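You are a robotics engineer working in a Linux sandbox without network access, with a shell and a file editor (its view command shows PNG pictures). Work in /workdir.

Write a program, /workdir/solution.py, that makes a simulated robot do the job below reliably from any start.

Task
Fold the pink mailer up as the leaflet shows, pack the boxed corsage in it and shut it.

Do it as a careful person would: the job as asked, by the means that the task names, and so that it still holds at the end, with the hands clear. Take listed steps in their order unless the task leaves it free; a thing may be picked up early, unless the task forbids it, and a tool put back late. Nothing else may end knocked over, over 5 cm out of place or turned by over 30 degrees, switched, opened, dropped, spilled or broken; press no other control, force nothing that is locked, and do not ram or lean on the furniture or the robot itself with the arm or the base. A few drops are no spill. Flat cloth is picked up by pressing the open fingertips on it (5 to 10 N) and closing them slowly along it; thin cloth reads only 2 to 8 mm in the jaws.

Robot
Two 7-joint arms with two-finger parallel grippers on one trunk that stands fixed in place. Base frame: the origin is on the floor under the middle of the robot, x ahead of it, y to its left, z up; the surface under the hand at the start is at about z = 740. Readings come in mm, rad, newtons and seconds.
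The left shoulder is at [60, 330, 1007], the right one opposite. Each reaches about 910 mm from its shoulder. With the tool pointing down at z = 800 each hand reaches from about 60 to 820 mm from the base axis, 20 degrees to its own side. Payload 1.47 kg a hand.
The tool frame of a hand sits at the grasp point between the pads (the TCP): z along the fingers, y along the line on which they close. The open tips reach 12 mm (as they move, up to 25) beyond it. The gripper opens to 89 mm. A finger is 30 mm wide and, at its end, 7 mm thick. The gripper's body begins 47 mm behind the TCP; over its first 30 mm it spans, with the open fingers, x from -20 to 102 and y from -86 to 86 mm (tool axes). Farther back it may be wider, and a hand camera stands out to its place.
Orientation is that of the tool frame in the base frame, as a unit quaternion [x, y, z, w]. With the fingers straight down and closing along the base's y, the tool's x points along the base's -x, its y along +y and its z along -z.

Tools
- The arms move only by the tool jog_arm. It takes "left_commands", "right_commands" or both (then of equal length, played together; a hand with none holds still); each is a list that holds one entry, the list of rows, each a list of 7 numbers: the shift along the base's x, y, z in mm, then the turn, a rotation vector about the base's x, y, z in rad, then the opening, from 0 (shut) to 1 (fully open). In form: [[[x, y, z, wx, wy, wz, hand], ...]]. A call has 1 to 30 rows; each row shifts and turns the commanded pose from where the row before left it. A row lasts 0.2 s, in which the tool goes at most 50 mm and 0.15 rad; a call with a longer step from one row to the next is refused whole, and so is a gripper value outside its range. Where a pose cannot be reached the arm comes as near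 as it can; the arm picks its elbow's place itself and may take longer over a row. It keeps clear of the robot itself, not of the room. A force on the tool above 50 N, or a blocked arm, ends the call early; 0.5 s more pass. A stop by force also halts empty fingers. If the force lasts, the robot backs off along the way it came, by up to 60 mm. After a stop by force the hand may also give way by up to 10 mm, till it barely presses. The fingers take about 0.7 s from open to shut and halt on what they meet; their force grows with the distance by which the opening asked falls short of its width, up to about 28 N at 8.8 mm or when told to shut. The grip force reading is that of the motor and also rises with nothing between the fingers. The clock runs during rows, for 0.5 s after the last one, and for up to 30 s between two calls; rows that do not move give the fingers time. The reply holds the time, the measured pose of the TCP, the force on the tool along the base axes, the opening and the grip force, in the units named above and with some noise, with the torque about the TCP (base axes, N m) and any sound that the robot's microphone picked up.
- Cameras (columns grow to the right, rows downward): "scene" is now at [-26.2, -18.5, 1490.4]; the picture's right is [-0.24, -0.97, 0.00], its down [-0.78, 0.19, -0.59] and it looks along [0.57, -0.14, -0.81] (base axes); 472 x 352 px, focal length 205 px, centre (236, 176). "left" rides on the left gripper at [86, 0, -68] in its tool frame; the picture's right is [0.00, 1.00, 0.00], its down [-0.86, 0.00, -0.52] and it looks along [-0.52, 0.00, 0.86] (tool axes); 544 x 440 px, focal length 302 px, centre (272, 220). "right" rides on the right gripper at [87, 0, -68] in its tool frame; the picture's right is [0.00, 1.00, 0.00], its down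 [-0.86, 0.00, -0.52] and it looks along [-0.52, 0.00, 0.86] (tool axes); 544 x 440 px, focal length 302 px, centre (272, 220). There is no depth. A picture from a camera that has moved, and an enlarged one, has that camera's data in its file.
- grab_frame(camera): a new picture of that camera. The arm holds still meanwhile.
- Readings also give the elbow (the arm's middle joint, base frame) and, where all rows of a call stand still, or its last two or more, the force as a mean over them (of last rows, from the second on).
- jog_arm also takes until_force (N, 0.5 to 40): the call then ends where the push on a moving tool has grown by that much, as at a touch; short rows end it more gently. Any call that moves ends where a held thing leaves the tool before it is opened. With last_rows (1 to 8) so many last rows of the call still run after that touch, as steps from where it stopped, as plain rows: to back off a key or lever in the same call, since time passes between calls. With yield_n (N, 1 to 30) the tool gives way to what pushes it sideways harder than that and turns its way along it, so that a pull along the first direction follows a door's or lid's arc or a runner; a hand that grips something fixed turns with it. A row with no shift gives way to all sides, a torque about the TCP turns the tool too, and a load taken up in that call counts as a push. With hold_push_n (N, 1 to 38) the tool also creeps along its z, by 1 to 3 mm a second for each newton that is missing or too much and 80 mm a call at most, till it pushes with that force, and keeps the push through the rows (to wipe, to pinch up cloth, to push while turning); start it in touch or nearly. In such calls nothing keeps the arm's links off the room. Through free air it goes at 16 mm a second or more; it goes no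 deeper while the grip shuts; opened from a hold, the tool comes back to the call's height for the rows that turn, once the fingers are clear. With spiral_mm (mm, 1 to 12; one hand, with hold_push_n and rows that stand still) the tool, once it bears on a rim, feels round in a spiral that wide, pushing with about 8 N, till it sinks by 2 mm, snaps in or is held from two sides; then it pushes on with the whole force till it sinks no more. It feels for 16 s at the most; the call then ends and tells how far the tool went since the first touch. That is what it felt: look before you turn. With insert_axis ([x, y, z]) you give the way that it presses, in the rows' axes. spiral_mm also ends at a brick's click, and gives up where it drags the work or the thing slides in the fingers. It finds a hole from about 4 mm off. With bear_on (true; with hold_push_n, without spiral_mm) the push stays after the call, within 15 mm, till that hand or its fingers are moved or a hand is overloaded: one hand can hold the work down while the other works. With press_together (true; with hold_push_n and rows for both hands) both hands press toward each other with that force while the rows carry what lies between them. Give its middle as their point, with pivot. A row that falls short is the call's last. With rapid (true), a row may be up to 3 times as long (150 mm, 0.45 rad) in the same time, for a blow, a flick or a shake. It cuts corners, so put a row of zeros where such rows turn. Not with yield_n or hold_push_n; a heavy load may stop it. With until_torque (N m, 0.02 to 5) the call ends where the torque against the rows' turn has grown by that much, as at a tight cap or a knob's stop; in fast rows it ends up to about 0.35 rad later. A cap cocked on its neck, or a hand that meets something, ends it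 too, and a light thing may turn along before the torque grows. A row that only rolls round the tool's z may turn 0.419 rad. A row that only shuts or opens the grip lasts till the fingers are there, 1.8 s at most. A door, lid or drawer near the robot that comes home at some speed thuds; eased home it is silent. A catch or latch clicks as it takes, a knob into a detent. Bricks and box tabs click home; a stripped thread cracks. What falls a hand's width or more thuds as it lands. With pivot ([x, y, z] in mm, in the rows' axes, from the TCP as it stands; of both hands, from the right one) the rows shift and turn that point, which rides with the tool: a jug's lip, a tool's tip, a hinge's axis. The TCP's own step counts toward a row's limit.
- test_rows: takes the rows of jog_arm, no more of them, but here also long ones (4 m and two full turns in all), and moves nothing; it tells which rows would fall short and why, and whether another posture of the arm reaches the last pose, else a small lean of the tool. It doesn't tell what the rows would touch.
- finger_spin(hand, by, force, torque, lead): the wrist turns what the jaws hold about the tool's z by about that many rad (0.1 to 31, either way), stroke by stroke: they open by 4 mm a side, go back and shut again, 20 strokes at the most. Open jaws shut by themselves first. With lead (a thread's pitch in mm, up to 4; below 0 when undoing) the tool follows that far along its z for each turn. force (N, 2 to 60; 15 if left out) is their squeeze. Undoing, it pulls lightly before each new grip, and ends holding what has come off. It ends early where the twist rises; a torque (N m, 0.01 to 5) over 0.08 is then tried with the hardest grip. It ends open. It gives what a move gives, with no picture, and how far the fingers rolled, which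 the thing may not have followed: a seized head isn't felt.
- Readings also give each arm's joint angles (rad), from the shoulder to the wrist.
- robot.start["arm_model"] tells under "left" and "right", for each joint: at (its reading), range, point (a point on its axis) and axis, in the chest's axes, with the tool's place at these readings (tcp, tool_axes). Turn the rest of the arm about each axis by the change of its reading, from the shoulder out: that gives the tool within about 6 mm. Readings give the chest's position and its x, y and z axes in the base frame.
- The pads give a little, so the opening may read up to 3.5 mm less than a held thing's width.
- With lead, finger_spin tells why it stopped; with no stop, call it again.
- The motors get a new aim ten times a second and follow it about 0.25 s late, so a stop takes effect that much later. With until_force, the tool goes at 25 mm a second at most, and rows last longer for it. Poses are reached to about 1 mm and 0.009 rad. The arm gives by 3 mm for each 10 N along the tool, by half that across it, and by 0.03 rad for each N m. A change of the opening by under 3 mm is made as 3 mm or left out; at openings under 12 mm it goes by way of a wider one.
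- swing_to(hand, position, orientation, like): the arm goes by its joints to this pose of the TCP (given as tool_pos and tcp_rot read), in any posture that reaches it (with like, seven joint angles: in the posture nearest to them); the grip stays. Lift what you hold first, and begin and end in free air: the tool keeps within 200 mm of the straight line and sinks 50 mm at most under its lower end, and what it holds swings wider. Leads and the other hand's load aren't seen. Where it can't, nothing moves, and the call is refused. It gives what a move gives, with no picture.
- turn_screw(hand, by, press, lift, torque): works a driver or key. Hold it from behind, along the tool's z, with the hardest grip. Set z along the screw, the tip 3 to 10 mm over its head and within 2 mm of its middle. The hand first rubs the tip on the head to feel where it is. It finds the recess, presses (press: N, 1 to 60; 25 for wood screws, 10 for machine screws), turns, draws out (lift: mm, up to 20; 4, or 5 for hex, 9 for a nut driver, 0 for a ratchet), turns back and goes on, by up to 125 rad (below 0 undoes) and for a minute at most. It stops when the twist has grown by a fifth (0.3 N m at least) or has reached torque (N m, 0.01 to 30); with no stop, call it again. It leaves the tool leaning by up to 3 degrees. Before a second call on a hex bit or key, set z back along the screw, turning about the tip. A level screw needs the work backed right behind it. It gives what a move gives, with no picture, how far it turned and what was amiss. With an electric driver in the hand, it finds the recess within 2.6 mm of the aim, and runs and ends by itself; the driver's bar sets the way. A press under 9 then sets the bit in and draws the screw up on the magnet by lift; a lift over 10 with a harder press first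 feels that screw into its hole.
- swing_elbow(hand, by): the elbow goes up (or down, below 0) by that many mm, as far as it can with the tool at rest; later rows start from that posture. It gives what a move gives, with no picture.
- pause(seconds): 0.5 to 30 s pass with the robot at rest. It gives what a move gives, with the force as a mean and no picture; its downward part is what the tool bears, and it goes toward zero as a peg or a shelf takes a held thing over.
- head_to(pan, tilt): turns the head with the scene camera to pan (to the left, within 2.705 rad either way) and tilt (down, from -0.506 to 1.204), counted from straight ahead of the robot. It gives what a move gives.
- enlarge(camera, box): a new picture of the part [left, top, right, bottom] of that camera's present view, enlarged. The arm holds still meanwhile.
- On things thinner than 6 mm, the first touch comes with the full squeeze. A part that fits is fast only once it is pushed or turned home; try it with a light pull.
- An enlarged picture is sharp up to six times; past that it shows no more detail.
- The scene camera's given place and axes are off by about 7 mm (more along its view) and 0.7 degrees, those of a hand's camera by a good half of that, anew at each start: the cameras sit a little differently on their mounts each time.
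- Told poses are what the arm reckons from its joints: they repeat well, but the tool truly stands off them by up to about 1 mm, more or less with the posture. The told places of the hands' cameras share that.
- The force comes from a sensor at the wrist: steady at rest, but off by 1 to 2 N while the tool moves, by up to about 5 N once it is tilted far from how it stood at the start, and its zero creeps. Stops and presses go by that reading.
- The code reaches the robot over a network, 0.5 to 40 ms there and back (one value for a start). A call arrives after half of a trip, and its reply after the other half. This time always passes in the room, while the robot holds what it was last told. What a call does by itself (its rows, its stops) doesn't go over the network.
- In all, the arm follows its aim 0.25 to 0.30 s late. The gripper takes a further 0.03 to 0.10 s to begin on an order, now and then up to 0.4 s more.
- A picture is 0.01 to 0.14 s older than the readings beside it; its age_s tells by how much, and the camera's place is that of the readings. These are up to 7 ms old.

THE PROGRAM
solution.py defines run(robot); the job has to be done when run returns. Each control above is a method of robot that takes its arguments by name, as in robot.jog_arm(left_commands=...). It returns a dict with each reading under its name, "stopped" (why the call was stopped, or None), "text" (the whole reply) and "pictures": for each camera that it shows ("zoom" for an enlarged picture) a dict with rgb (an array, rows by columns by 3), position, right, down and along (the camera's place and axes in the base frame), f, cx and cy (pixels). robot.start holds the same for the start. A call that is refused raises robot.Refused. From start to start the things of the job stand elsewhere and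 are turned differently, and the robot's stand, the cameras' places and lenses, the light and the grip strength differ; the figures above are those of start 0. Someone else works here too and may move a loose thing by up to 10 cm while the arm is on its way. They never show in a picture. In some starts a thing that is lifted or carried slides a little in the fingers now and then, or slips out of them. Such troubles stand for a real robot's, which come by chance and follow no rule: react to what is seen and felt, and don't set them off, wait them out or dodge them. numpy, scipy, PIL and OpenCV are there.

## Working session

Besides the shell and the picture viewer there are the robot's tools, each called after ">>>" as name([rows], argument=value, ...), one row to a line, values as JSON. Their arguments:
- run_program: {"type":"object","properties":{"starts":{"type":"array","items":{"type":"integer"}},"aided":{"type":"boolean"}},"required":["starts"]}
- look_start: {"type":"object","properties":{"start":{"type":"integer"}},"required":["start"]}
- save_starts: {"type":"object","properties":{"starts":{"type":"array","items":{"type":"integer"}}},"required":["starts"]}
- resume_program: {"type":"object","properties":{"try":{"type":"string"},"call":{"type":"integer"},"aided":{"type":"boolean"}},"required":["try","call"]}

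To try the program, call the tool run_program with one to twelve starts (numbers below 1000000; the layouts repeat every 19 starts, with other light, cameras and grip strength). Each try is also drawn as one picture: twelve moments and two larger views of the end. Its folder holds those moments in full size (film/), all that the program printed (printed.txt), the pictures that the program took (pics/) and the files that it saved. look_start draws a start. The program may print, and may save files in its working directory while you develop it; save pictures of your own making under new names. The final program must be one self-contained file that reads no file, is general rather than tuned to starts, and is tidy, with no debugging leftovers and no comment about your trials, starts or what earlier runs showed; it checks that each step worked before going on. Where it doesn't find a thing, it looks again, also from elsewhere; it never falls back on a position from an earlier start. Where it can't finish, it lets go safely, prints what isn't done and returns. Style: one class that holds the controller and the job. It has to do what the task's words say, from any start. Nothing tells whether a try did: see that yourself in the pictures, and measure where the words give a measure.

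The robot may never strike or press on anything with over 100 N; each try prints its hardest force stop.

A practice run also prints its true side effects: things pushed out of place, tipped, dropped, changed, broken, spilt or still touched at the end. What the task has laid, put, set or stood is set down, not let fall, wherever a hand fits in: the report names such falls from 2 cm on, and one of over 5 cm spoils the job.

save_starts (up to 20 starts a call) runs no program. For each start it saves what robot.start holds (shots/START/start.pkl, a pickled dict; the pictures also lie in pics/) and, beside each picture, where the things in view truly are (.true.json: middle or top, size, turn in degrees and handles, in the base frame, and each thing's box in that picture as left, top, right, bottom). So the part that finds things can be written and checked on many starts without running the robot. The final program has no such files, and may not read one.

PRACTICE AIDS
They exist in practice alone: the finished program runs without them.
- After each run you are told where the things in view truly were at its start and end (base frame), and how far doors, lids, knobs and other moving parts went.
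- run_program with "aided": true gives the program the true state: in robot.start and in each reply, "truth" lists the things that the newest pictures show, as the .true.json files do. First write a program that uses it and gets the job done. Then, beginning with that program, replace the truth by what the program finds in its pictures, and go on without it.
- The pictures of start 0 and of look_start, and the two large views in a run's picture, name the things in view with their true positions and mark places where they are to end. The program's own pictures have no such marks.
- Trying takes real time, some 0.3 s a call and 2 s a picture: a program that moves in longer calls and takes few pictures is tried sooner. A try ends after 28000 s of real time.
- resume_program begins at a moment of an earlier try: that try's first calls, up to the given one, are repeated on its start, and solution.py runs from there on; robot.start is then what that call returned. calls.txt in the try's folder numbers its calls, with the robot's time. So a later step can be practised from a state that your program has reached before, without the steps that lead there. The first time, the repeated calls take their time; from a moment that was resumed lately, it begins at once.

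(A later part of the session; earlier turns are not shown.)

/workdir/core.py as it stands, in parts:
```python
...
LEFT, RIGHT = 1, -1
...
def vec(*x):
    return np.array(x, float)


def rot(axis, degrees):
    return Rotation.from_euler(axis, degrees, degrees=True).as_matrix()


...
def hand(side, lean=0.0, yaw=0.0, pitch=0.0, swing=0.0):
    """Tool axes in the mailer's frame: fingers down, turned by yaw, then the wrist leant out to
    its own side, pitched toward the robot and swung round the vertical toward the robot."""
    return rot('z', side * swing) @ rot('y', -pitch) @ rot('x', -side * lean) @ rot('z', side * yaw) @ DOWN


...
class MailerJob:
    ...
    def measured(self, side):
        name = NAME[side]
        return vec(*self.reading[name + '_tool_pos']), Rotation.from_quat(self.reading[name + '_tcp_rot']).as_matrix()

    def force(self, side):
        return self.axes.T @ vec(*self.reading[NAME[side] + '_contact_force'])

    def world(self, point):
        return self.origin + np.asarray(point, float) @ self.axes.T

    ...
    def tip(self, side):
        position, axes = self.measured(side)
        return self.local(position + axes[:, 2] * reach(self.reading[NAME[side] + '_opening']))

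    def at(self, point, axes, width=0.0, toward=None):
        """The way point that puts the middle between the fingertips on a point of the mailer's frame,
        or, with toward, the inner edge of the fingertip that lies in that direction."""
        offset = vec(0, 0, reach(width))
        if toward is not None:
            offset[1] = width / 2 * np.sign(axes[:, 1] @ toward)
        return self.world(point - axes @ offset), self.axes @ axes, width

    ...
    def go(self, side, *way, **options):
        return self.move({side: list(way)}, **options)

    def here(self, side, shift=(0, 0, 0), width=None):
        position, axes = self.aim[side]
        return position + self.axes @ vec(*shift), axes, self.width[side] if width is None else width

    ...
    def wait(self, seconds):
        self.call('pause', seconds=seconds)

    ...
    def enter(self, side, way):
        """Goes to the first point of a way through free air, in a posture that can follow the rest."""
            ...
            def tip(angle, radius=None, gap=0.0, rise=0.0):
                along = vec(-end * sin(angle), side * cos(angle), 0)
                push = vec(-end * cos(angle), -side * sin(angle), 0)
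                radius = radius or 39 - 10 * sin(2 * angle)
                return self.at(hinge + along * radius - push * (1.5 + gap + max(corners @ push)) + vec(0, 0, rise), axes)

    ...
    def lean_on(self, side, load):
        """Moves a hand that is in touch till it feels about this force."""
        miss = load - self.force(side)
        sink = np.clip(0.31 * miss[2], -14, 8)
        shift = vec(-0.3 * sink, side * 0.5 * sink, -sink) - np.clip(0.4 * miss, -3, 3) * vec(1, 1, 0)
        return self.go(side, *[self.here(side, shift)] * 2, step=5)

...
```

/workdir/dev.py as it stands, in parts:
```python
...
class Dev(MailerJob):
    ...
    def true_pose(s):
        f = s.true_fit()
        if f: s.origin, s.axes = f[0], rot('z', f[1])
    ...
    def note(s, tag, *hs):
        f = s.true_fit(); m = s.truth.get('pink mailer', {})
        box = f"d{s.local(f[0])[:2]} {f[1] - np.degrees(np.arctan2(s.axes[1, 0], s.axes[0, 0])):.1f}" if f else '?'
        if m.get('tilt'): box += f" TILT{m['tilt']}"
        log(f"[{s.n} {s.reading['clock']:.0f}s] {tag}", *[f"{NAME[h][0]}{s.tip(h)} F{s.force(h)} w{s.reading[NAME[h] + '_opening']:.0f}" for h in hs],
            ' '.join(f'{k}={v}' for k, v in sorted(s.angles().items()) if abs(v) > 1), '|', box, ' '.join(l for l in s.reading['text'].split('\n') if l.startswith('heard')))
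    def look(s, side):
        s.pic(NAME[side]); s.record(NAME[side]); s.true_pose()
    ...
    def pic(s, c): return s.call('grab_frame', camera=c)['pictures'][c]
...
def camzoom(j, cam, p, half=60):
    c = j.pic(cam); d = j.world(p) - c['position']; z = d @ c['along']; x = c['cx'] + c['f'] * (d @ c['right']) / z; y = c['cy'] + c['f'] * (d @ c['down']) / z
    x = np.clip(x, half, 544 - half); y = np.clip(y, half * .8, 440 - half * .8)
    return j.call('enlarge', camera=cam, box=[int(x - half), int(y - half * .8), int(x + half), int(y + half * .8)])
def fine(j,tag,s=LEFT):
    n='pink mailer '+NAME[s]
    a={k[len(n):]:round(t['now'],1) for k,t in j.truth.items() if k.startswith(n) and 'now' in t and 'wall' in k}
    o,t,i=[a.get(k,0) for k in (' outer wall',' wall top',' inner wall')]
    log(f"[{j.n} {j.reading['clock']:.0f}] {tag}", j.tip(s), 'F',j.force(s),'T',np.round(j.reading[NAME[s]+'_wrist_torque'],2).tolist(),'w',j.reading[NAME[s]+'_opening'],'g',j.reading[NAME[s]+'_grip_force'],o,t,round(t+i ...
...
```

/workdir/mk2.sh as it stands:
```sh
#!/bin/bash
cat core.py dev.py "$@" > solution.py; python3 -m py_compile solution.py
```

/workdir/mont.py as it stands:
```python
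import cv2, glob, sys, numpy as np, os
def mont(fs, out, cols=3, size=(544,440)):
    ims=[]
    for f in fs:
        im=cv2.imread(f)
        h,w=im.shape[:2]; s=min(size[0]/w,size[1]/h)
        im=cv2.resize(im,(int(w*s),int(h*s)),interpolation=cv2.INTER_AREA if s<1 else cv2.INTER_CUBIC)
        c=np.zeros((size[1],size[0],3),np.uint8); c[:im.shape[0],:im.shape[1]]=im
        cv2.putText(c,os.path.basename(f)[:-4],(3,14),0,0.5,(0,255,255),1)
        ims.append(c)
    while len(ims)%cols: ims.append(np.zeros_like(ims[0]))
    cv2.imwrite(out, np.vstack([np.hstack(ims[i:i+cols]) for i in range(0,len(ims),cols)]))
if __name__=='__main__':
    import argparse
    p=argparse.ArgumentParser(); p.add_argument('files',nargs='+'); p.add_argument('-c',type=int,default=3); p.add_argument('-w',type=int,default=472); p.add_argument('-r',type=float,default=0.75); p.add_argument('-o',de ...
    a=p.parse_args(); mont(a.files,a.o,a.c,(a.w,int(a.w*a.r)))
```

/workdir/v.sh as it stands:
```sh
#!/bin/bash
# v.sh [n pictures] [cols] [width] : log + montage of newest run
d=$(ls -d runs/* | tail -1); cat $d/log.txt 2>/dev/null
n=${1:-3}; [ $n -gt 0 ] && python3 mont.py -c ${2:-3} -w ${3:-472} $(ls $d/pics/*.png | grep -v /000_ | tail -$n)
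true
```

>>> resume_program(try="049_start3", call=92, aided=true)

```text
start 3: the program ran to its end; ended at 218 s after 13 calls; force stops 1, the hardest at 56 N; side effects: mailer is still touched; mailer right front ear is still touched; mailer right back ear is still touched; mailer right side is still touched; mailer left side is still touched; mailer left roll is still touched; picture: runs/057_start3/film.png
truly, at the start (base frame, mm): pink mailer middle [344.0, 89.0, 741.0], turned -97.0 degrees; boxed corsage middle [502.0, -124.0, 757.0], turned 157.0 degrees; pink mailer inside top [348.0, 88.0, 743.0], turned -97.0 degrees; pink mailer right back ear middle [413.0, -36.0, 741.0], turned to 0.0 degrees (shut 90.0, open 0.0); pink mailer right lid wing middle [501.0, -35.0, 741.0], turned to 0.0 degrees (shut 90.0, open 0.0); pink mailer right inner wall middle [320.0, -98.0, 741.0], turned to 0.0 degrees (shut 90.0, open 0.0); pink mailer right wall top middle [324.0, -66.0, 741.0], turned to 0.0 degrees (shut 90.0, open 0.0); pink mailer right outer wall middle [328.0, -33.0, 741.0], turned to -0.0 degrees (shut 90.0, open 0.0); pink mailer left inner wall middle [367.0, 275.0, 741.0], turned to 0.0 degrees (shut 90.0, open 0.0); pink mailer left wall top middle [363.0, 243.0, 741.0], turned to 0.0 degrees (shut 90.0, open 0.0); pink mailer left outer wall middle [359.0, 211.0, 741.0], turned to -0.0 degrees (shut 90.0, open 0.0); pink mailer left back ear middle [442.0, 192.0, 741.0], turned to 0.0 degrees (shut 90.0, open 0.0); pink mailer left front ear middle [274.0, 213.0, 741.0], turned to -0.0 degrees (shut 90.0, open 0.0); pink mailer lid middle [513.0, 67.0, 741.0], turned to -0.0 degrees (shut 90.0, open 0.0); pink mailer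 back wall middle [429.0, 78.0, 741.0], turned to -0.0 degrees (shut 90.0, open 0.0); pink mailer left lid wing middle [527.0, 170.0, 741.0], turned to 0.0 degrees (shut 90.0, open 0.0)
truly, at the end (base frame, mm): pink mailer middle [353.0, 98.0, 742.0], turned -93.0 degrees; boxed corsage middle [502.0, -124.0, 757.0], turned 157.0 degrees; pink mailer inside top [357.0, 98.0, 743.0], turned -93.0 degrees; pink mailer left inner wall middle [358.0, 185.0, 774.0], turned to 109.3 degrees (shut 90.0, open 0.0); pink mailer left outer wall middle [359.0, 191.0, 771.0], turned to 89.9 degrees (shut 90.0, open 0.0); pink mailer left wall top middle [358.0, 188.0, 802.0], turned to 70.8 degrees (shut 90.0, open 0.0); pink mailer right front ear middle [317.0, 10.0, 770.0], turned to 90.3 degrees (shut 90.0, open 0.0); pink mailer right back ear middle [379.0, 7.0, 770.0], turned to 90.4 degrees (shut 90.0, open 0.0); pink mailer right outer wall middle [346.0, -25.0, 743.0], turned to 0.1 degrees (shut 90.0, open 0.0); pink mailer left front ear middle [328.0, 190.0, 769.0], turned to 89.6 degrees (shut 90.0, open 0.0); pink mailer right wall top middle [344.0, -57.0, 743.0], turned to 0.3 degrees (shut 90.0, open 0.0); pink mailer left lid wing middle [410.0, 199.0, 856.0], turned to -1.5 degrees (shut 90.0, open 0.0); pink mailer back wall middle [409.0, 95.0, 772.0], turned to 90.9 degrees (shut 90.0, open 0.0); pink mailer right inner wall middle [342.0, -90.0, 743.0], turned to 0.2 degrees (shut 90.0, open 0.0); pink mailer front wall middle [298.0, 102.0, 771.0], turned to 91.3 degrees (shut 90.0, open 0.0); pink mailer lid middle [403.0, 96.0, 856.0], turned to 4.7 degrees (shut 90.0, open 0.0)
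truly, parts that move: pink mailer right back ear turns from 90 (shut) to 0 (open) degrees: 0 at the start, 0 to 90.4 on the way, 90.4 at the end; pink mailer right lid wing turns from 90 (shut) to 0 (open) degrees: 0 at the start, 0 to 0 on the way, 0 at the end; pink mailer right inner wall turns from 90 (shut) to 0 (open) degrees: 0 at the start, 0 to 0.2 on the way, 0.2 at the end; pink mailer right wall top turns from 90 (shut) to 0 (open) degrees: 0 at the start, 0 to 0.3 on the way, 0.3 at the end; pink mailer right outer wall turns from 90 (shut) to 0 (open) degrees: -0 at the start, -0 to 0.2 on the way, 0.1 at the end; pink mailer left inner wall turns from 90 (shut) to 0 (open) degrees: 0 at the start, 0 to 126.1 on the way, 109.3 at the end; pink mailer left wall top turns from 90 (shut) to 0 (open) degrees: 0 at the start, 0 to 73 on the way, 70.8 at the end; pink mailer left outer wall turns from 90 (shut) to 0 (open) degrees: -0 at the start, -0 to 90.6 on the way, 89.9 at the end
```

```bash
cd /workdir && ./v.sh 6
```

```text
[94 205s] start l[26.2 89.  30.7] F[-1.6 -0.4  1. ] w9 r[  0.3 -90.1   4.9] F[-1.5 -0.6 24.5] w3 bw=91 fw=92 lfe=90 lid=5 liw=123 llw=-2 low=90 lwt=55 rbe=90 rfe=90 | d[0. 0.] 0.0 
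[96 208] push [27.1 88.9 22.9] F [-4.  -2.5 28.1] T [0.43, 0.72, 0.28] w 10.1 g 6.3 90.4 58.1 178.4 other [-0.7  0.7 23.4] 
[97 209] push [26.6 88.9 21.1] F [-4.7 -0.2 36. ] T [0.51, 1.18, 0.35] w 10.1 g 6.7 90.0 68.6 179.2 other [-0.7  0.2 23.4] 
[98 210] push [26.6 89.  21. ] F [-0.2 -1.7 34.1] T [0.49, 1.32, 0.36] w 10.5 g 6.5 89.9 69.5 179.3 other [-0.9  0.  23.4] 
[99 212] push [26.  88.1 19.6] F [-1.9 -3.  36.5] T [0.25, 1.74, 0.28] w 11.9 g 0.6 89.7 72.0 179.0 other [-0.8  0.3 23.3] 
[100 213] push [25.9 87.9 19.1] F [-2.1  0.3 44.5] T [0.27, 2.01, 0.13] w 12.2 g 1.4 89.6 72.8 179.0 other [-0.7 -0.1 23.7] 
[101 214] push [25.9 87.8 19. ] F [-2.1 -1.  45.4] T [0.3, 2.04, 0.16] w 12.2 g 1.2 89.6 73.0 179.0 other [-0.7 -0.1 23.8] 
STOP 102 stopped in row 2 (left hand): the force on the tool passed its limit at 56 N (the readings are from after the stop); the
[102 214] push [27.7 87.6 19.1] F [-0.1 -0.4  8.6] T [0.24, 0.5, 0.12] w 12.2 g 1.4 89.8 69.4 178.7 other [ 0.4 -1.6  1.7] 
[102 214s] latched l[27.7 87.6 19.1] F[-0.1 -0.4  8.6] w12 bw=91 fw=91 lfe=90 lid=5 liw=109 llw=-2 low=90 lwt=69 rbe=90 rfe=90 | d[ 1.4 -0.5] -0.1 
[104 217s] shut l[28.4 88.8 19.1] F[-1.3  2.1 15.6] w10 bw=91 fw=91 lfe=90 lid=5 liw=110 llw=-2 low=90 lwt=71 rbe=90 rfe=90 | d[ 1.4 -0.5] -0.1 
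[105 218s] kept l[28.4 88.8 19.1] F[-1.6  2.4 15.9] w10 bw=91 fw=91 lfe=90 lid=5 liw=109 llw=-2 low=90 lwt=71 rbe=90 rfe=90 | d[ 1.4 -0.5] -0.1 
TROUBLE no latch
[105 218s] end l[28.4 88.8 19.1] F[-1.6  2.4 15.9] w10 r[  1.5 -90.2   5.8] F[ 0.9 -3.   3.2] w3 bw=91 fw=91 lfe=90 lid=5 liw=109 llw=-2 low=90 lwt=71 rbe=90 rfe=90 | d[ 1.4 -0.5] -0.1 
```

```bash
cd /workdir && cat > t3.py <<'EOF'
START=92
def main(j):
    j.strain[RIGHT]=vec(-1.5,-5,-8.7); j.width[RIGHT]=0; j.width[LEFT]=0
    j.pic('left'); j.true_pose(); j.wait(1); j.note('start',LEFT,RIGHT)
    s=LEFT; idle=j.force(s)
    j.go(s,*[j.here(s,width=8)]*5,j.here(s,(0,0,-11),8),step=4)
    for F in (28,36,37): j.lean_on(s,idle+vec(0,0,F)); fine(j,'push')
    for k in range(3):
        p,R=j.aim[s]; w=j.width[s]+6.5
        c=j.world(vec(-32,s*88,62))+j.aim[s][0]-j.measured(s)[0]; T=j.axes@rot('x',s*4)@j.axes.T
        j.go(s,*[(c+T@(p-c),T@R,w)]*3); fine(j,'roll')
        j.lean_on(s,idle+vec(0,0,35)); fine(j,'push')
        if j.clicks: return
    for F in (39,42,45,47):
        j.lean_on(s,idle+vec(0,0,F)); fine(j,'push')
        if j.clicks: break
EOF
./mk2.sh t3.py
```

```text
(no output)
```

>>> resume_program(try="049_start3", call=92, aided=true)

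```text
start 3: the program ran to its end; ended at 221 s after 16 calls; force stops 2, the hardest at 51 N; side effects: mailer is still touched; mailer right front ear is still touched; mailer right back ear is still touched; mailer right side is still touched; mailer left roll is still touched; mailer left inner is still touched; picture: runs/058_start3/film.png
truly, at the start (base frame, mm): pink mailer middle [344.0, 89.0, 741.0], turned -97.0 degrees; boxed corsage middle [502.0, -124.0, 757.0], turned 157.0 degrees; pink mailer inside top [348.0, 88.0, 743.0], turned -97.0 degrees; pink mailer right back ear middle [413.0, -36.0, 741.0], turned to 0.0 degrees (shut 90.0, open 0.0); pink mailer right lid wing middle [501.0, -35.0, 741.0], turned to 0.0 degrees (shut 90.0, open 0.0); pink mailer right inner wall middle [320.0, -98.0, 741.0], turned to 0.0 degrees (shut 90.0, open 0.0); pink mailer right wall top middle [324.0, -66.0, 741.0], turned to 0.0 degrees (shut 90.0, open 0.0); pink mailer right outer wall middle [328.0, -33.0, 741.0], turned to -0.0 degrees (shut 90.0, open 0.0); pink mailer left inner wall middle [367.0, 275.0, 741.0], turned to 0.0 degrees (shut 90.0, open 0.0); pink mailer left wall top middle [363.0, 243.0, 741.0], turned to 0.0 degrees (shut 90.0, open 0.0); pink mailer left outer wall middle [359.0, 211.0, 741.0], turned to -0.0 degrees (shut 90.0, open 0.0); pink mailer left back ear middle [442.0, 192.0, 741.0], turned to 0.0 degrees (shut 90.0, open 0.0); pink mailer left front ear middle [274.0, 213.0, 741.0], turned to -0.0 degrees (shut 90.0, open 0.0); pink mailer lid middle [513.0, 67.0, 741.0], turned to -0.0 degrees (shut 90.0, open 0.0); pink mailer back wall middle [429.0, 78.0, 741.0], turned to -0.0 degrees (shut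 90.0, open 0.0); pink mailer left lid wing middle [527.0, 170.0, 741.0], turned to 0.0 degrees (shut 90.0, open 0.0)
truly, at the end (base frame, mm): pink mailer middle [352.0, 99.0, 741.0], turned -94.0 degrees; boxed corsage middle [502.0, -124.0, 757.0], turned 157.0 degrees; pink mailer inside top [356.0, 98.0, 743.0], turned -94.0 degrees; pink mailer left outer wall middle [358.0, 192.0, 771.0], turned to 89.6 degrees (shut 90.0, open 0.0); pink mailer left inner wall middle [358.0, 183.0, 774.0], turned to 105.4 degrees (shut 90.0, open 0.0); pink mailer right front ear middle [316.0, 11.0, 769.0], turned to 89.9 degrees (shut 90.0, open 0.0); pink mailer left wall top middle [358.0, 189.0, 802.0], turned to 70.2 degrees (shut 90.0, open 0.0); pink mailer right back ear middle [378.0, 7.0, 769.0], turned to 90.1 degrees (shut 90.0, open 0.0); pink mailer left front ear middle [327.0, 191.0, 769.0], turned to 89.5 degrees (shut 90.0, open 0.0); pink mailer right outer wall middle [345.0, -24.0, 742.0], turned to 0.0 degrees (shut 90.0, open 0.0); pink mailer right wall top middle [343.0, -57.0, 742.0], turned to 0.3 degrees (shut 90.0, open 0.0); pink mailer left lid wing middle [410.0, 199.0, 856.0], turned to -1.4 degrees (shut 90.0, open 0.0); pink mailer right inner wall middle [341.0, -89.0, 742.0], turned to 0.2 degrees (shut 90.0, open 0.0); pink mailer back wall middle [408.0, 95.0, 771.0], turned to 90.7 degrees (shut 90.0, open 0.0); pink mailer front wall middle [296.0, 102.0, 771.0], turned to 91.1 degrees (shut 90.0, open 0.0); pink mailer lid middle [403.0, 96.0, 855.0], turned to 4.7 degrees (shut 90.0, open 0.0)
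truly, parts that move: pink mailer right back ear turns from 90 (shut) to 0 (open) degrees: 0 at the start, 0 to 90.3 on the way, 90.1 at the end; pink mailer right lid wing turns from 90 (shut) to 0 (open) degrees: 0 at the start, 0 to 0 on the way, 0 at the end; pink mailer right inner wall turns from 90 (shut) to 0 (open) degrees: 0 at the start, 0 to 0.2 on the way, 0.2 at the end; pink mailer right wall top turns from 90 (shut) to 0 (open) degrees: 0 at the start, 0 to 0.3 on the way, 0.3 at the end; pink mailer right outer wall turns from 90 (shut) to 0 (open) degrees: -0 at the start, -0 to 0.2 on the way, 0 at the end; pink mailer left inner wall turns from 90 (shut) to 0 (open) degrees: 0 at the start, 0 to 126.1 on the way, 105.4 at the end; pink mailer left wall top turns from 90 (shut) to 0 (open) degrees: 0 at the start, 0 to 72.6 on the way, 70.2 at the end; pink mailer left outer wall turns from 90 (shut) to 0 (open) degrees: -0 at the start, -0 to 90.6 on the way, 89.6 at the end
```

```bash
cd /workdir && ./v.sh 0
```

```text
[94 205s] start l[26.2 89.  30.7] F[-1.6 -0.4  1. ] w9 r[  0.3 -90.1   4.9] F[-1.5 -0.6 24.5] w3 bw=91 fw=92 lfe=90 lid=5 liw=123 llw=-2 low=90 lwt=55 rbe=90 rfe=90 | d[0. 0.] 0.0 
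[96 208] push [27.1 88.9 22.9] F [-4.  -2.5 28.1] T [0.43, 0.72, 0.28] w 10.1 g 6.3 90.4 58.1 178.4 other [-0.7  0.7 23.4] 
[97 209] push [26.6 88.9 21.1] F [-4.7 -0.2 36. ] T [0.51, 1.18, 0.35] w 10.1 g 6.7 90.0 68.6 179.2 other [-0.7  0.2 23.4] 
[98 210] push [26.6 89.  21. ] F [-0.2 -1.7 34.1] T [0.49, 1.32, 0.36] w 10.5 g 6.5 89.9 69.5 179.3 other [-0.9  0.  23.4] 
OFF 99 left [ 6.2 -4.2  7.7] 0.033 [ 2.4 -2.3 26.5] 
[99 211] roll [26.4 90.9 20.6] F [ 2.4 -2.3 26.5] T [0.09, 1.39, 0.17] w 14.7 g 0.0 89.9 70.6 179.0 other [-1.   0.1 23.7] 
[100 212] push [25.9 90.6 19.3] F [-2.8 -0.4 39.1] T [0.04, 1.88, 0.04] w 14.7 g 0.1 89.7 71.9 178.9 other [-1.2 -0.4 23.8] 
OFF 101 left [ 5.4 -5.4  9.8] 0.045 [-0.5 -1.3 34.8] 
[101 214] roll [26.1 93.3 19.8] F [-0.5 -1.3 34.8] T [0.0, 1.74, 0.08] w 20.6 g 0.1 89.8 72.2 179.0 other [-0.7  0.2 23.5] 
[102 214] push [26.1 93.1 19.7] F [-1.7 -0.4 37.9] T [-0.01, 1.85, 0.05] w 20.6 g 0.2 89.7 72.3 179.0 other [-0.8  0.3 23.3] 
OFF 103 left [ 4.9 -5.3 10.2] 0.047 [ 3.  -2.9 29.6] 
[103 216] roll [25.8 96.  20.5] F [ 3.  -2.9 29.6] T [0.03, 1.57, 0.29] w 28.0 g 0.0 89.6 72.6 179.0 other [-2.1 -0.7 26.3] 
STOP 104 stopped in row 2 (left hand): the force on the tool passed its limit at 50 N (the readings are from after the stop); the
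[104 216] push [24.6 95.7 19. ] F [-2.7  2.6 11.9] T [-0.1, 0.53, -0.15] w 28.0 g 0.9 89.9 69.4 178.0 other [1.4 1.1 0.1] 
[105 218] push [24.7 94.9 18.2] F [-1.7 -4.  28.9] T [0.03, 1.38, 0.21] w 28.0 g 0.6 89.8 69.8 177.6 other [1.2 0.7 1. ] 
[106 219] push [24.4 94.6 17.1] F [-1.6 -2.3 38.4] T [0.02, 1.82, 0.14] w 28.0 g 0.0 89.7 70.0 177.6 other [1.  0.6 0.7] 
STOP 107 stopped in row 2 (left hand): the force on the tool passed its limit at 51 N (the readings are from after the stop); the
[107 220] push [24.6 93.8 17. ] F [-0.7 -1.2  6.5] T [-0.05, 0.34, -0.02] w 28.0 g 0.4 89.7 68.8 175.7 other [ 0.2 -0.7  3.6] 
[108 221] push [24.1 93.4 15.4] F [-3.8 -2.5 31.6] T [0.05, 1.42, 0.15] w 28.0 g 0.1 89.6 70.2 175.6 other [1.1 0.4 1.1] 
```

```bash
cd /workdir && ls runs/043_start3/pics runs/044_start3/pics runs/045_start3/pics runs/047_start3/pics runs/048_start3/pics | head -80; cat > t3.py <<'EOF'
START=0
def main(j):
    j.pic('scene'); j.true_pose()
    j.go(RIGHT,j.here(RIGHT,(0,-50,0)))
    j.enter(LEFT,[j.at(vec(40,219,120),hand(LEFT,pitch=30),89),j.at(vec(30,219,16),hand(LEFT,pitch=30),89)])
    j.look(LEFT)
    j.go(LEFT,j.at(vec(30,219,16),hand(LEFT,pitch=30),89))
    camzoom(j,'left',vec(-38,218,1.5),45)
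    j.go(LEFT,j.at(vec(30,219,60),hand(LEFT,pitch=30),89),j.at(vec(30,87,60),hand(LEFT,pitch=30),89),j.at(vec(30,87,18),hand(LEFT,pitch=30),89))
    camzoom(j,'left',vec(-35,87,1.5),45)
    j.go(LEFT,j.at(vec(30,87,12),hand(LEFT,pitch=0),89))
    camzoom(j,'left',vec(-30,87,1.5),45)
    j.go(LEFT,j.at(vec(30,87,50),hand(LEFT,pitch=0),89),j.at(vec(30,219,50),hand(LEFT,pitch=0),89),j.at(vec(30,219,12),hand(LEFT,pitch=0),89))
    camzoom(j,'left',vec(-30,218,1.5),45)
EOF
./mk2.sh t3.py
```

```text
runs/043_start3/pics:
120_left.json
120_left.png
126_right.json
126_right.png
127_zoom.json
127_zoom.png
129_right.json
129_right.png
130_zoom.json
130_zoom.png
131_right.json
131_right.png
132_zoom.json
132_zoom.png

runs/044_start3/pics:
124_left.json
124_left.png
128_right.json
128_right.png
130_right.json
130_right.png
134_right.json
134_right.png
135_zoom.json
135_zoom.png
136_right.json
136_right.png
137_zoom.json
137_zoom.png

runs/045_start3/pics:
120_left.json
120_left.png
127_right.json
127_right.png
130_right.json
130_right.png
132_right.json
132_right.png
134_right.json
134_right.png
136_right.json
136_right.png
137_right.json
137_right.png
138_zoom.json
138_zoom.png
139_right.json
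139_right.png
140_zoom.json
140_zoom.png

runs/047_start3/pics:
120_left.json
120_left.png
126_right.json
126_right.png
128_right.json
128_right.png
130_right.json
130_right.png
132_right.json
132_right.png
134_right.json
134_right.png
136_right.json
136_right.png
139_right.json
139_right.png

runs/048_start3/pics:
140_right.json
140_right.png
141_right.json
141_right.png
145_left.json
145_left.png
151_right.json
```

>>> run_program(starts=[3], aided=true)

```text
start 3: the program ran to its end; ended at 11 s after 17 calls; force stops 0; side effects: none; picture: runs/059_start3/film.png
truly, at the start (base frame, mm): pink mailer middle [344.0, 89.0, 741.0], turned -97.0 degrees; boxed corsage middle [502.0, -124.0, 757.0], turned 157.0 degrees; pink mailer inside top [348.0, 88.0, 743.0], turned -97.0 degrees; pink mailer right back ear middle [413.0, -36.0, 741.0], turned to 0.0 degrees (shut 90.0, open 0.0); pink mailer right lid wing middle [501.0, -35.0, 741.0], turned to 0.0 degrees (shut 90.0, open 0.0); pink mailer right inner wall middle [320.0, -98.0, 741.0], turned to 0.0 degrees (shut 90.0, open 0.0); pink mailer right wall top middle [324.0, -66.0, 741.0], turned to 0.0 degrees (shut 90.0, open 0.0); pink mailer right outer wall middle [328.0, -33.0, 741.0], turned to -0.0 degrees (shut 90.0, open 0.0); pink mailer left inner wall middle [367.0, 275.0, 741.0], turned to 0.0 degrees (shut 90.0, open 0.0); pink mailer left wall top middle [363.0, 243.0, 741.0], turned to 0.0 degrees (shut 90.0, open 0.0); pink mailer left outer wall middle [359.0, 211.0, 741.0], turned to -0.0 degrees (shut 90.0, open 0.0); pink mailer left back ear middle [442.0, 192.0, 741.0], turned to 0.0 degrees (shut 90.0, open 0.0); pink mailer left front ear middle [274.0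, 213.0, 741.0], turned to -0.0 degrees (shut 90.0, open 0.0); pink mailer lid middle [513.0, 67.0, 741.0], turned to -0.0 degrees (shut 90.0, open 0.0); pink mailer back wall middle [429.0, 78.0, 741.0], turned to -0.0 degrees (shut 90.0, open 0.0); pink mailer left lid wing middle [527.0, 170.0, 741.0], turned to 0.0 degrees (shut 90.0, open 0.0)
truly, at the end (base frame, mm): pink mailer middle [344.0, 89.0, 741.0], turned -97.0 degrees; boxed corsage middle [502.0, -124.0, 757.0], turned 157.0 degrees; pink mailer inside top [348.0, 88.0, 743.0], turned -97.0 degrees; pink mailer left inner wall middle [367.0, 275.0, 741.0], turned to 0.0 degrees (shut 90.0, open 0.0); pink mailer left wall top middle [363.0, 243.0, 741.0], turned to 0.0 degrees (shut 90.0, open 0.0); pink mailer left outer wall middle [359.0, 211.0, 741.0], turned to -0.0 degrees (shut 90.0, open 0.0); pink mailer left back ear middle [442.0, 192.0, 741.0], turned to 0.0 degrees (shut 90.0, open 0.0); pink mailer left front ear middle [274.0, 213.0, 741.0], turned to -0.0 degrees (shut 90.0, open 0.0); pink mailer left lid wing middle [527.0, 170.0, 741.0], turned to 0.0 degrees (shut 90.0, open 0.0); pink mailer back wall middle [429.0, 78.0, 741.0], turned to -0.0 degrees (shut 90.0, open 0.0); pink mailer front wall middle [259.0, 100.0, 741.0], turned to 0.0 degrees (shut 90.0, open 0.0); pink mailer lid middle [513.0, 67.0, 741.0], turned to -0.0 degrees (shut 90.0, open 0.0); pink mailer tuck flap middle [593.0, 57.0, 741.0], turned to -0.0 degrees (shut 90.0, open 0.0); pink mailer right back ear middle [413.0, -36.0, 741.0], turned to 0.0 degrees (shut 90.0, open 0.0); pink mailer right inner wall middle [320.0, -98.0, 741.0], turned to 0.0 degrees (shut 90.0, open 0.0); pink mailer right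 lid wing middle [501.0, -35.0, 741.0], turned to 0.0 degrees (shut 90.0, open 0.0)
truly, parts that move: pink mailer right back ear turns from 90 (shut) to 0 (open) degrees: 0 at the start, 0 to 0 on the way, 0 at the end; pink mailer right lid wing turns from 90 (shut) to 0 (open) degrees: 0 at the start, 0 to 0 on the way, 0 at the end; pink mailer right inner wall turns from 90 (shut) to 0 (open) degrees: 0 at the start, 0 to 0 on the way, 0 at the end; pink mailer right wall top turns from 90 (shut) to 0 (open) degrees: 0 at the start, 0 to 0 on the way, 0 at the end; pink mailer right outer wall turns from 90 (shut) to 0 (open) degrees: -0 at the start, -0 to -0 on the way, -0 at the end; pink mailer left inner wall turns from 90 (shut) to 0 (open) degrees: 0 at the start, 0 to 0 on the way, 0 at the end; pink mailer left wall top turns from 90 (shut) to 0 (open) degrees: 0 at the start, 0 to 0 on the way, 0 at the end; pink mailer left outer wall turns from 90 (shut) to 0 (open) degrees: -0 at the start, -0 to -0 on the way, -0 at the end
```

```bash
cd /workdir && d=$(ls -d runs/* | tail -1); cat $d/log.txt; ls $d/pics; python3 mont.py -c 2 -w 700 $d/pics/*zoom*.png
```

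```text
[2 1s] plan left stay 1.84 best 0.35 [  53.  -53.  -65.  168.  -85.   36. -128.]  | d[0. 0.] 0.0 
000_left.json
000_left.png
000_right.json
000_right.png
000_scene.json
000_scene.png
001_scene.json
001_scene.png
005_left.json
005_left.png
008_left.json
008_left.png
009_zoom.json
009_zoom.png
011_left.json
011_left.png
012_zoom.json
012_zoom.png
014_left.json
014_left.png
015_zoom.json
015_zoom.png
018_left.json
018_left.png
019_zoom.json
019_zoom.png
```

View /workdir/pics/z.png

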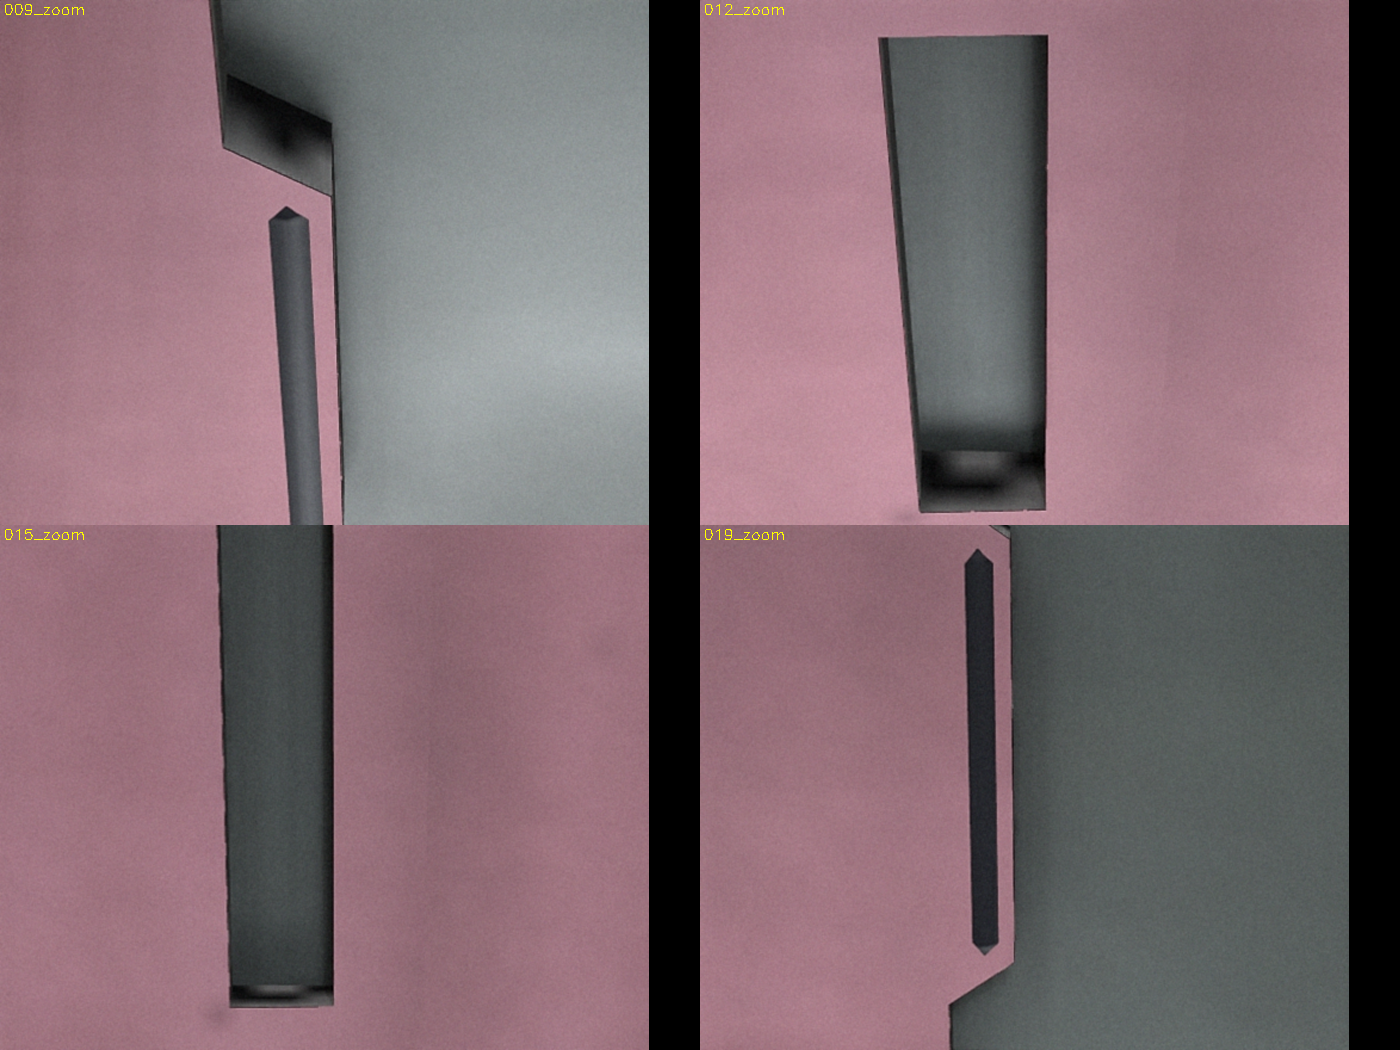

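```bash
cd /workdir && cat > t3.py <<'EOF'
START=92
def main(j):
    j.strain[RIGHT]=vec(-1.5,-5,-8.7); j.width[RIGHT]=0; j.width[LEFT]=0
    j.pic('left'); j.true_pose(); j.wait(1); j.note('start',LEFT,RIGHT)
    s=LEFT; idle=j.force(s)
    j.go(s,*[j.here(s,width=14)]*3,j.here(s,(0,0,-11),14),step=4); fine(j,'touch')
    def roll(d):
        p,R=j.aim[s]
        c=j.world(vec(-32,s*88,50))+j.aim[s][0]-j.measured(s)[0]; T=j.axes@rot('x',s*d)@j.axes.T
        j.aim[s]=(p,R); return c+T@(p-c),T@R
    for F in (18,20,24,28,31,34,37,40,43):
        tx=s*(j.axes.T@vec(*j.reading['left_wrist_torque']))[0]
        d=np.clip((tx+.35)/.14,-1,3)
        j.go(s,(*roll(d),14),step=4)
        j.lean_on(s,idle+vec(0,s*3,F)); fine(j,f'push {d:.1f}')
        if j.clicks: break
EOF
./mk2.sh t3.py
```

```text
(no output)
```

>>> resume_program(try="049_start3", call=92, aided=true)

```text
start 3: the program ran to its end; ended at 223 s after 21 calls; force stops 0; side effects: mailer is still touched; mailer right front ear is still touched; mailer right back ear is still touched; mailer right side is still touched; mailer left side is still touched; mailer left roll is still touched; picture: runs/060_start3/film.png
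truly, at the start (base frame, mm): pink mailer middle [344.0, 89.0, 741.0], turned -97.0 degrees; boxed corsage middle [502.0, -124.0, 757.0], turned 157.0 degrees; pink mailer inside top [348.0, 88.0, 743.0], turned -97.0 degrees; pink mailer right back ear middle [413.0, -36.0, 741.0], turned to 0.0 degrees (shut 90.0, open 0.0); pink mailer right lid wing middle [501.0, -35.0, 741.0], turned to 0.0 degrees (shut 90.0, open 0.0); pink mailer right inner wall middle [320.0, -98.0, 741.0], turned to 0.0 degrees (shut 90.0, open 0.0); pink mailer right wall top middle [324.0, -66.0, 741.0], turned to 0.0 degrees (shut 90.0, open 0.0); pink mailer right outer wall middle [328.0, -33.0, 741.0], turned to -0.0 degrees (shut 90.0, open 0.0); pink mailer left inner wall middle [367.0, 275.0, 741.0], turned to 0.0 degrees (shut 90.0, open 0.0); pink mailer left wall top middle [363.0, 243.0, 741.0], turned to 0.0 degrees (shut 90.0, open 0.0); pink mailer left outer wall middle [359.0, 211.0, 741.0], turned to -0.0 degrees (shut 90.0, open 0.0); pink mailer left back ear middle [442.0, 192.0, 741.0], turned to 0.0 degrees (shut 90.0, open 0.0); pink mailer left front ear middle [274.0, 213.0, 741.0], turned to -0.0 degrees (shut 90.0, open 0.0); pink mailer lid middle [513.0, 67.0, 741.0], turned to -0.0 degrees (shut 90.0, open 0.0); pink mailer back wall middle [429.0, 78.0, 741.0], turned to -0.0 degrees (shut 90.0, open 0.0); pink mailer left lid wing middle [527.0, 170.0, 741.0], turned to 0.0 degrees (shut 90.0, open 0.0)
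truly, at the end (base frame, mm): pink mailer middle [352.0, 99.0, 741.0], turned -93.0 degrees; boxed corsage middle [502.0, -124.0, 757.0], turned 157.0 degrees; pink mailer inside top [356.0, 98.0, 743.0], turned -93.0 degrees; pink mailer left inner wall middle [357.0, 185.0, 774.0], turned to 108.9 degrees (shut 90.0, open 0.0); pink mailer left outer wall middle [358.0, 192.0, 771.0], turned to 89.9 degrees (shut 90.0, open 0.0); pink mailer left wall top middle [357.0, 188.0, 802.0], turned to 71.2 degrees (shut 90.0, open 0.0); pink mailer right front ear middle [316.0, 11.0, 769.0], turned to 90.1 degrees (shut 90.0, open 0.0); pink mailer right back ear middle [378.0, 7.0, 769.0], turned to 90.3 degrees (shut 90.0, open 0.0); pink mailer left front ear middle [327.0, 190.0, 769.0], turned to 89.6 degrees (shut 90.0, open 0.0); pink mailer right outer wall middle [345.0, -24.0, 742.0], turned to 0.2 degrees (shut 90.0, open 0.0); pink mailer right wall top middle [343.0, -57.0, 742.0], turned to 0.3 degrees (shut 90.0, open 0.0); pink mailer left lid wing middle [409.0, 199.0, 856.0], turned to -1.5 degrees (shut 90.0, open 0.0); pink mailer back wall middle [408.0, 95.0, 771.0], turned to 91.0 degrees (shut 90.0, open 0.0); pink mailer right inner wall middle [341.0, -89.0, 742.0], turned to 0.2 degrees (shut 90.0, open 0.0); pink mailer front wall middle [297.0, 102.0, 771.0], turned to 91.5 degrees (shut 90.0, open 0.0); pink mailer lid middle [402.0, 96.0, 855.0], turned to 4.7 degrees (shut 90.0, open 0.0)
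truly, parts that move: pink mailer right back ear turns from 90 (shut) to 0 (open) degrees: 0 at the start, 0 to 90.3 on the way, 90.3 at the end; pink mailer right lid wing turns from 90 (shut) to 0 (open) degrees: 0 at the start, 0 to 0 on the way, 0 at the end; pink mailer right inner wall turns from 90 (shut) to 0 (open) degrees: 0 at the start, 0 to 0.2 on the way, 0.2 at the end; pink mailer right wall top turns from 90 (shut) to 0 (open) degrees: 0 at the start, 0 to 0.3 on the way, 0.3 at the end; pink mailer right outer wall turns from 90 (shut) to 0 (open) degrees: -0 at the start, -0 to 0.2 on the way, 0.2 at the end; pink mailer left inner wall turns from 90 (shut) to 0 (open) degrees: 0 at the start, 0 to 126.1 on the way, 108.9 at the end; pink mailer left wall top turns from 90 (shut) to 0 (open) degrees: 0 at the start, 0 to 71.2 on the way, 71.2 at the end; pink mailer left outer wall turns from 90 (shut) to 0 (open) degrees: -0 at the start, -0 to 90.6 on the way, 89.9 at the end
```

```bash
cd /workdir && ./v.sh 0 | grep -v ^OFF
```

```text
[94 205s] start l[26.2 89.  30.7] F[-1.6 -0.4  1. ] w9 r[  0.3 -90.1   4.9] F[-1.5 -0.6 24.5] w3 bw=91 fw=92 lfe=90 lid=5 liw=123 llw=-2 low=90 lwt=55 rbe=90 rfe=90 | d[0. 0.] 0.0 
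[95 207] touch [25.4 87.5 22.7] F [-4.9  0.4 18.3] T [0.05, 0.79, 0.01] w 13.6 g 0.1 90.3 54.5 174.1 other [-1.1 -0.4 23.9] 
[97 209] push 2.5 [25.4 88.5 22.4] F [-2.1  0.8 15.9] T [0.02, 0.76, -0.05] w 13.6 g 0.6 90.3 58.7 176.4 other [-1.  -0.3 23.8] 
[99 211] push 2.3 [25.2 90.1 21.6] F [-0.8 -0.4 18.2] T [0.03, 0.89, 0.0] w 13.6 g 0.2 90.4 65.1 178.7 other [-0.4  0.3 22.9] 
[101 212] push 2.4 [25.2 91.  21.4] F [-2.2  1.3 23.5] T [-0.13, 1.04, -0.17] w 14.0 g 1.4 90.3 66.6 179.9 other [-0.8  0.2 23.6] 
[103 214] push 1.2 [25.1 91.1 21.1] F [-3.3  2.2 30.4] T [-0.24, 1.32, -0.32] w 14.3 g 1.7 90.2 68.2 179.9 other [-0.5  0.5 23. ] 
[105 216] push 0.3 [25.1 91.1 20.9] F [-1.5  3.  30.2] T [-0.3, 1.32, -0.36] w 15.0 g 2.8 90.0 69.5 180.1 other [-0.8 -0.1 23.6] 
[107 217] push -0.2 [25.  91.1 20.3] F [-2.6  1.2 33.9] T [-0.12, 1.42, -0.11] w 14.7 g 2.4 90.0 70.2 180.1 other [-0.7 -0.3 23.6] 
[109 219] push 1.1 [25.1 91.3 20.3] F [-0.7  1.3 36.2] T [-0.27, 1.59, -0.26] w 15.7 g 4.0 89.9 70.7 180.1 other [-0.5 -0.  23.3] 
[111 221] push -0.1 [25.  91.2 20.2] F [-1.8  2.3 40.4] T [-0.25, 1.64, -0.22] w 15.7 g 3.2 89.9 71.0 180.1 other [-0.3 -0.  23.1] 
[113 222] push 0.1 [24.9 91.2 19.9] F [-2.8  1.  44.1] T [-0.18, 1.8, -0.11] w 15.7 g 3.6 89.9 71.2 180.1 other [-0.2  0.2 23. ] 
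```

```bash
cd /workdir && cat > t3.py <<'EOF'
START=92
def main(j):
    j.strain[RIGHT]=vec(-1.5,-5,-8.7); j.width[RIGHT]=0; j.width[LEFT]=0
    j.pic('left'); j.true_pose(); j.wait(1); j.note('start',LEFT,RIGHT)
    s=LEFT; idle=j.force(s); v=j.tip(s)[1]
    def pad(z,roll,w): return j.at(vec(28,v-s*4.5,z),rot('x',s*roll)@hand(s,pitch=36),w,vec(0,-s,0))
    j.go(s,pad(31,0,13),pad(31,0,13),pad(31,5,19),pad(31,10,25),pad(31,10,25)); fine(j,'rolled')
    j.go(s,pad(20,10,25),step=4); fine(j,'touch')
    for F,w in ((18,25),(18,19),(26,19),(33,19),(35,27),(40,27),(42,27),(42,19),(42,19),(43,27),(43,27),(43,19),(43,19)):
        j.width[s]=w
        j.lean_on(s,idle+vec(0,-s*(w<20)*3,F)); fine(j,f'push {w}')
        if j.clicks: break
EOF
./mk2.sh t3.py
```

```text
(no output)
```

>>> resume_program(try="049_start3", call=92, aided=true)

```text
start 3: the program ran to its end; ended at 219 s after 16 calls; force stops 0; side effects: mailer is still touched; mailer right front ear is still touched; mailer right back ear is still touched; mailer right side is still touched; mailer left roll is still touched; mailer left inner is still touched; picture: runs/061_start3/film.png
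truly, at the start (base frame, mm): pink mailer middle [344.0, 89.0, 741.0], turned -97.0 degrees; boxed corsage middle [502.0, -124.0, 757.0], turned 157.0 degrees; pink mailer inside top [348.0, 88.0, 743.0], turned -97.0 degrees; pink mailer right back ear middle [413.0, -36.0, 741.0], turned to 0.0 degrees (shut 90.0, open 0.0); pink mailer right lid wing middle [501.0, -35.0, 741.0], turned to 0.0 degrees (shut 90.0, open 0.0); pink mailer right inner wall middle [320.0, -98.0, 741.0], turned to 0.0 degrees (shut 90.0, open 0.0); pink mailer right wall top middle [324.0, -66.0, 741.0], turned to 0.0 degrees (shut 90.0, open 0.0); pink mailer right outer wall middle [328.0, -33.0, 741.0], turned to -0.0 degrees (shut 90.0, open 0.0); pink mailer left inner wall middle [367.0, 275.0, 741.0], turned to 0.0 degrees (shut 90.0, open 0.0); pink mailer left wall top middle [363.0, 243.0, 741.0], turned to 0.0 degrees (shut 90.0, open 0.0); pink mailer left outer wall middle [359.0, 211.0, 741.0], turned to -0.0 degrees (shut 90.0, open 0.0); pink mailer left back ear middle [442.0, 192.0, 741.0], turned to 0.0 degrees (shut 90.0, open 0.0); pink mailer left front ear middle [274.0, 213.0, 741.0], turned to -0.0 degrees (shut 90.0, open 0.0); pink mailer lid middle [513.0, 67.0, 741.0], turned to -0.0 degrees (shut 90.0, open 0.0); pink mailer back wall middle [429.0, 78.0, 741.0], turned to -0.0 degrees (shut 90.0, open 0.0); pink mailer left lid wing middle [527.0, 170.0, 741.0], turned to 0.0 degrees (shut 90.0, open 0.0)
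truly, at the end (base frame, mm): pink mailer middle [352.0, 99.0, 741.0], turned -93.0 degrees; boxed corsage middle [502.0, -124.0, 757.0], turned 157.0 degrees; pink mailer inside top [356.0, 99.0, 743.0], turned -93.0 degrees; pink mailer left outer wall middle [357.0, 192.0, 771.0], turned to 89.6 degrees (shut 90.0, open 0.0); pink mailer left inner wall middle [357.0, 186.0, 771.0], turned to 85.5 degrees (shut 90.0, open 0.0); pink mailer left wall top middle [357.0, 189.0, 800.0], turned to 94.9 degrees (shut 90.0, open 0.0); pink mailer right front ear middle [316.0, 11.0, 769.0], turned to 90.1 degrees (shut 90.0, open 0.0); pink mailer right back ear middle [378.0, 8.0, 769.0], turned to 90.2 degrees (shut 90.0, open 0.0); pink mailer right outer wall middle [345.0, -24.0, 742.0], turned to 0.3 degrees (shut 90.0, open 0.0); pink mailer left front ear middle [326.0, 191.0, 769.0], turned to 89.5 degrees (shut 90.0, open 0.0); pink mailer right wall top middle [344.0, -57.0, 742.0], turned to 0.3 degrees (shut 90.0, open 0.0); pink mailer left lid wing middle [408.0, 200.0, 856.0], turned to -1.5 degrees (shut 90.0, open 0.0); pink mailer back wall middle [408.0, 96.0, 771.0], turned to 91.1 degrees (shut 90.0, open 0.0); pink mailer right inner wall middle [342.0, -89.0, 742.0], turned to 0.2 degrees (shut 90.0, open 0.0); pink mailer front wall middle [296.0, 102.0, 771.0], turned to 91.3 degrees (shut 90.0, open 0.0); pink mailer lid middle [402.0, 96.0, 855.0], turned to 4.7 degrees (shut 90.0, open 0.0)
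truly, parts that move: pink mailer right back ear turns from 90 (shut) to 0 (open) degrees: 0 at the start, 0 to 90.3 on the way, 90.2 at the end; pink mailer right lid wing turns from 90 (shut) to 0 (open) degrees: 0 at the start, 0 to 0 on the way, 0 at the end; pink mailer right inner wall turns from 90 (shut) to 0 (open) degrees: 0 at the start, 0 to 0.2 on the way, 0.2 at the end; pink mailer right wall top turns from 90 (shut) to 0 (open) degrees: 0 at the start, 0 to 0.3 on the way, 0.3 at the end; pink mailer right outer wall turns from 90 (shut) to 0 (open) degrees: -0 at the start, -0 to 0.4 on the way, 0.3 at the end; pink mailer left inner wall turns from 90 (shut) to 0 (open) degrees: 0 at the start, 0 to 126.1 on the way, 85.5 at the end; pink mailer left wall top turns from 90 (shut) to 0 (open) degrees: 0 at the start, 0 to 94.9 on the way, 94.9 at the end; pink mailer left outer wall turns from 90 (shut) to 0 (open) degrees: -0 at the start, -0 to 90.6 on the way, 89.6 at the end
```

```bash
cd /workdir && ./v.sh 0 | grep -v ^OFF
```

```text
[94 205s] start l[26.2 89.  30.7] F[-1.5 -0.6  1. ] w9 r[  0.3 -90.1   4.9] F[-1.7 -0.6 24.7] w3 bw=91 fw=92 lfe=90 lid=5 liw=123 llw=-2 low=90 lwt=55 rbe=90 rfe=90 | d[0. 0.] 0.0 
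[95 207] rolled [28.5 95.2 33.6] F [ 0.4 -5.4 -0.4] T [-0.1, 0.08, 0.03] w 25.9 g 2.2 90.5 52.8 176.5 other [-0.9  0.3 23.3] 
[96 208] touch [28.8 94.8 24.9] F [-0.5 -5.3  6.3] T [-0.05, 0.21, 0.1] w 25.5 g 1.8 90.5 53.6 176.8 other [-1.2  0.5 23.8] 
[97 209] push 25 [28.4 94.7 23.2] F [-1.9 -2.8 17.6] T [-0.01, 0.79, 0.07] w 25.5 g 0.8 90.5 55.2 177.1 other [-0.8  0.8 23.4] 
[98 210] push 19 [28.  94.  22.2] F [-2.  -3.7 14.9] T [-0.23, 0.86, -0.14] w 19.6 g 3.6 90.5 58.6 179.5 other [-0.7  0.6 23.5] 
[99 211] push 19 [28.  93.9 21.5] F [-2.1 -5.3 24.5] T [-0.17, 1.02, -0.01] w 19.6 g 2.7 90.1 67.6 180.0 other [-0.6  0.7 23.2] 
[100 212] push 19 [27.7 93.6 20.5] F [-2.3 -4.9 32.6] T [-0.14, 1.38, 0.01] w 19.2 g 2.1 90.0 69.2 180.0 other [-0.7  0.5 23.3] 
[101 213] push 27 [27.5 93.9 20.1] F [-2.2 -1.4 38.5] T [0.02, 1.85, 0.16] w 27.3 g 0.1 89.8 71.3 179.0 other [-0.5  0.9 22.8] 
[102 214] push 27 [27.3 94.  19.6] F [-2.4 -0.8 39.6] T [0.01, 1.93, -0.03] w 27.3 g 0.0 89.7 72.3 179.0 other [-0.6  1.  22.7] 
[103 215] push 27 [27.3 93.7 19.5] F [-1.3  1.2 42.9] T [-0.05, 2.11, -0.11] w 27.3 g 0.0 89.6 72.8 179.0 other [ 0.1  1.9 21.4] 
[104 216] push 19 [27.5 93.  19.4] F [-2.5 -3.5 43. ] T [-0.07, 2.2, 0.0] w 19.9 g 1.1 89.7 72.6 179.0 other [-0.4  1.1 22.6] 
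[105 217] push 19 [27.5 93.  19.4] F [-2.7 -3.8 43.1] T [-0.05, 2.14, 0.02] w 19.6 g 1.1 89.7 72.5 179.0 other [-0.2  1.  22.3] 
[106 218] push 27 [27.3 93.6 19.5] F [-0.9 -1.8 42.9] T [0.04, 2.12, 0.02] w 26.9 g 0.1 89.6 72.7 179.0 other [-0.3  0.8 22.6] 
[107 218] push 27 [27.3 93.6 19.5] F [-1.3 -0.6 43.4] T [0.0, 2.12, 0.02] w 26.9 g 0.0 89.6 73.0 179.0 other [-0.9  0.  23.5] 
[108 220] push 19 [27.5 93.5 17.3] F [-4.9 -4.8 46.9] T [-0.03, 2.16, 0.26] w 19.2 g 1.2 89.6 94.9 180.4 other [ 1.3  2.1 19.4] heard: click, click
```

```bash
cd /workdir && sed -i 's/for F,w in .*/for F,w in ((18,25),(18,19),(26,19),(31,19),(34,27),(38,27),(40,27),(38,19),(38,16),(38,13),(38,10),(40,27),(40,27),(40,13),(40,10)):/; s/-s\*(w<20)\*3/-s*(w<20)*(22-w)*.8/' t3.py && ./mk2.sh t3.py
```

```text
(no output)
```

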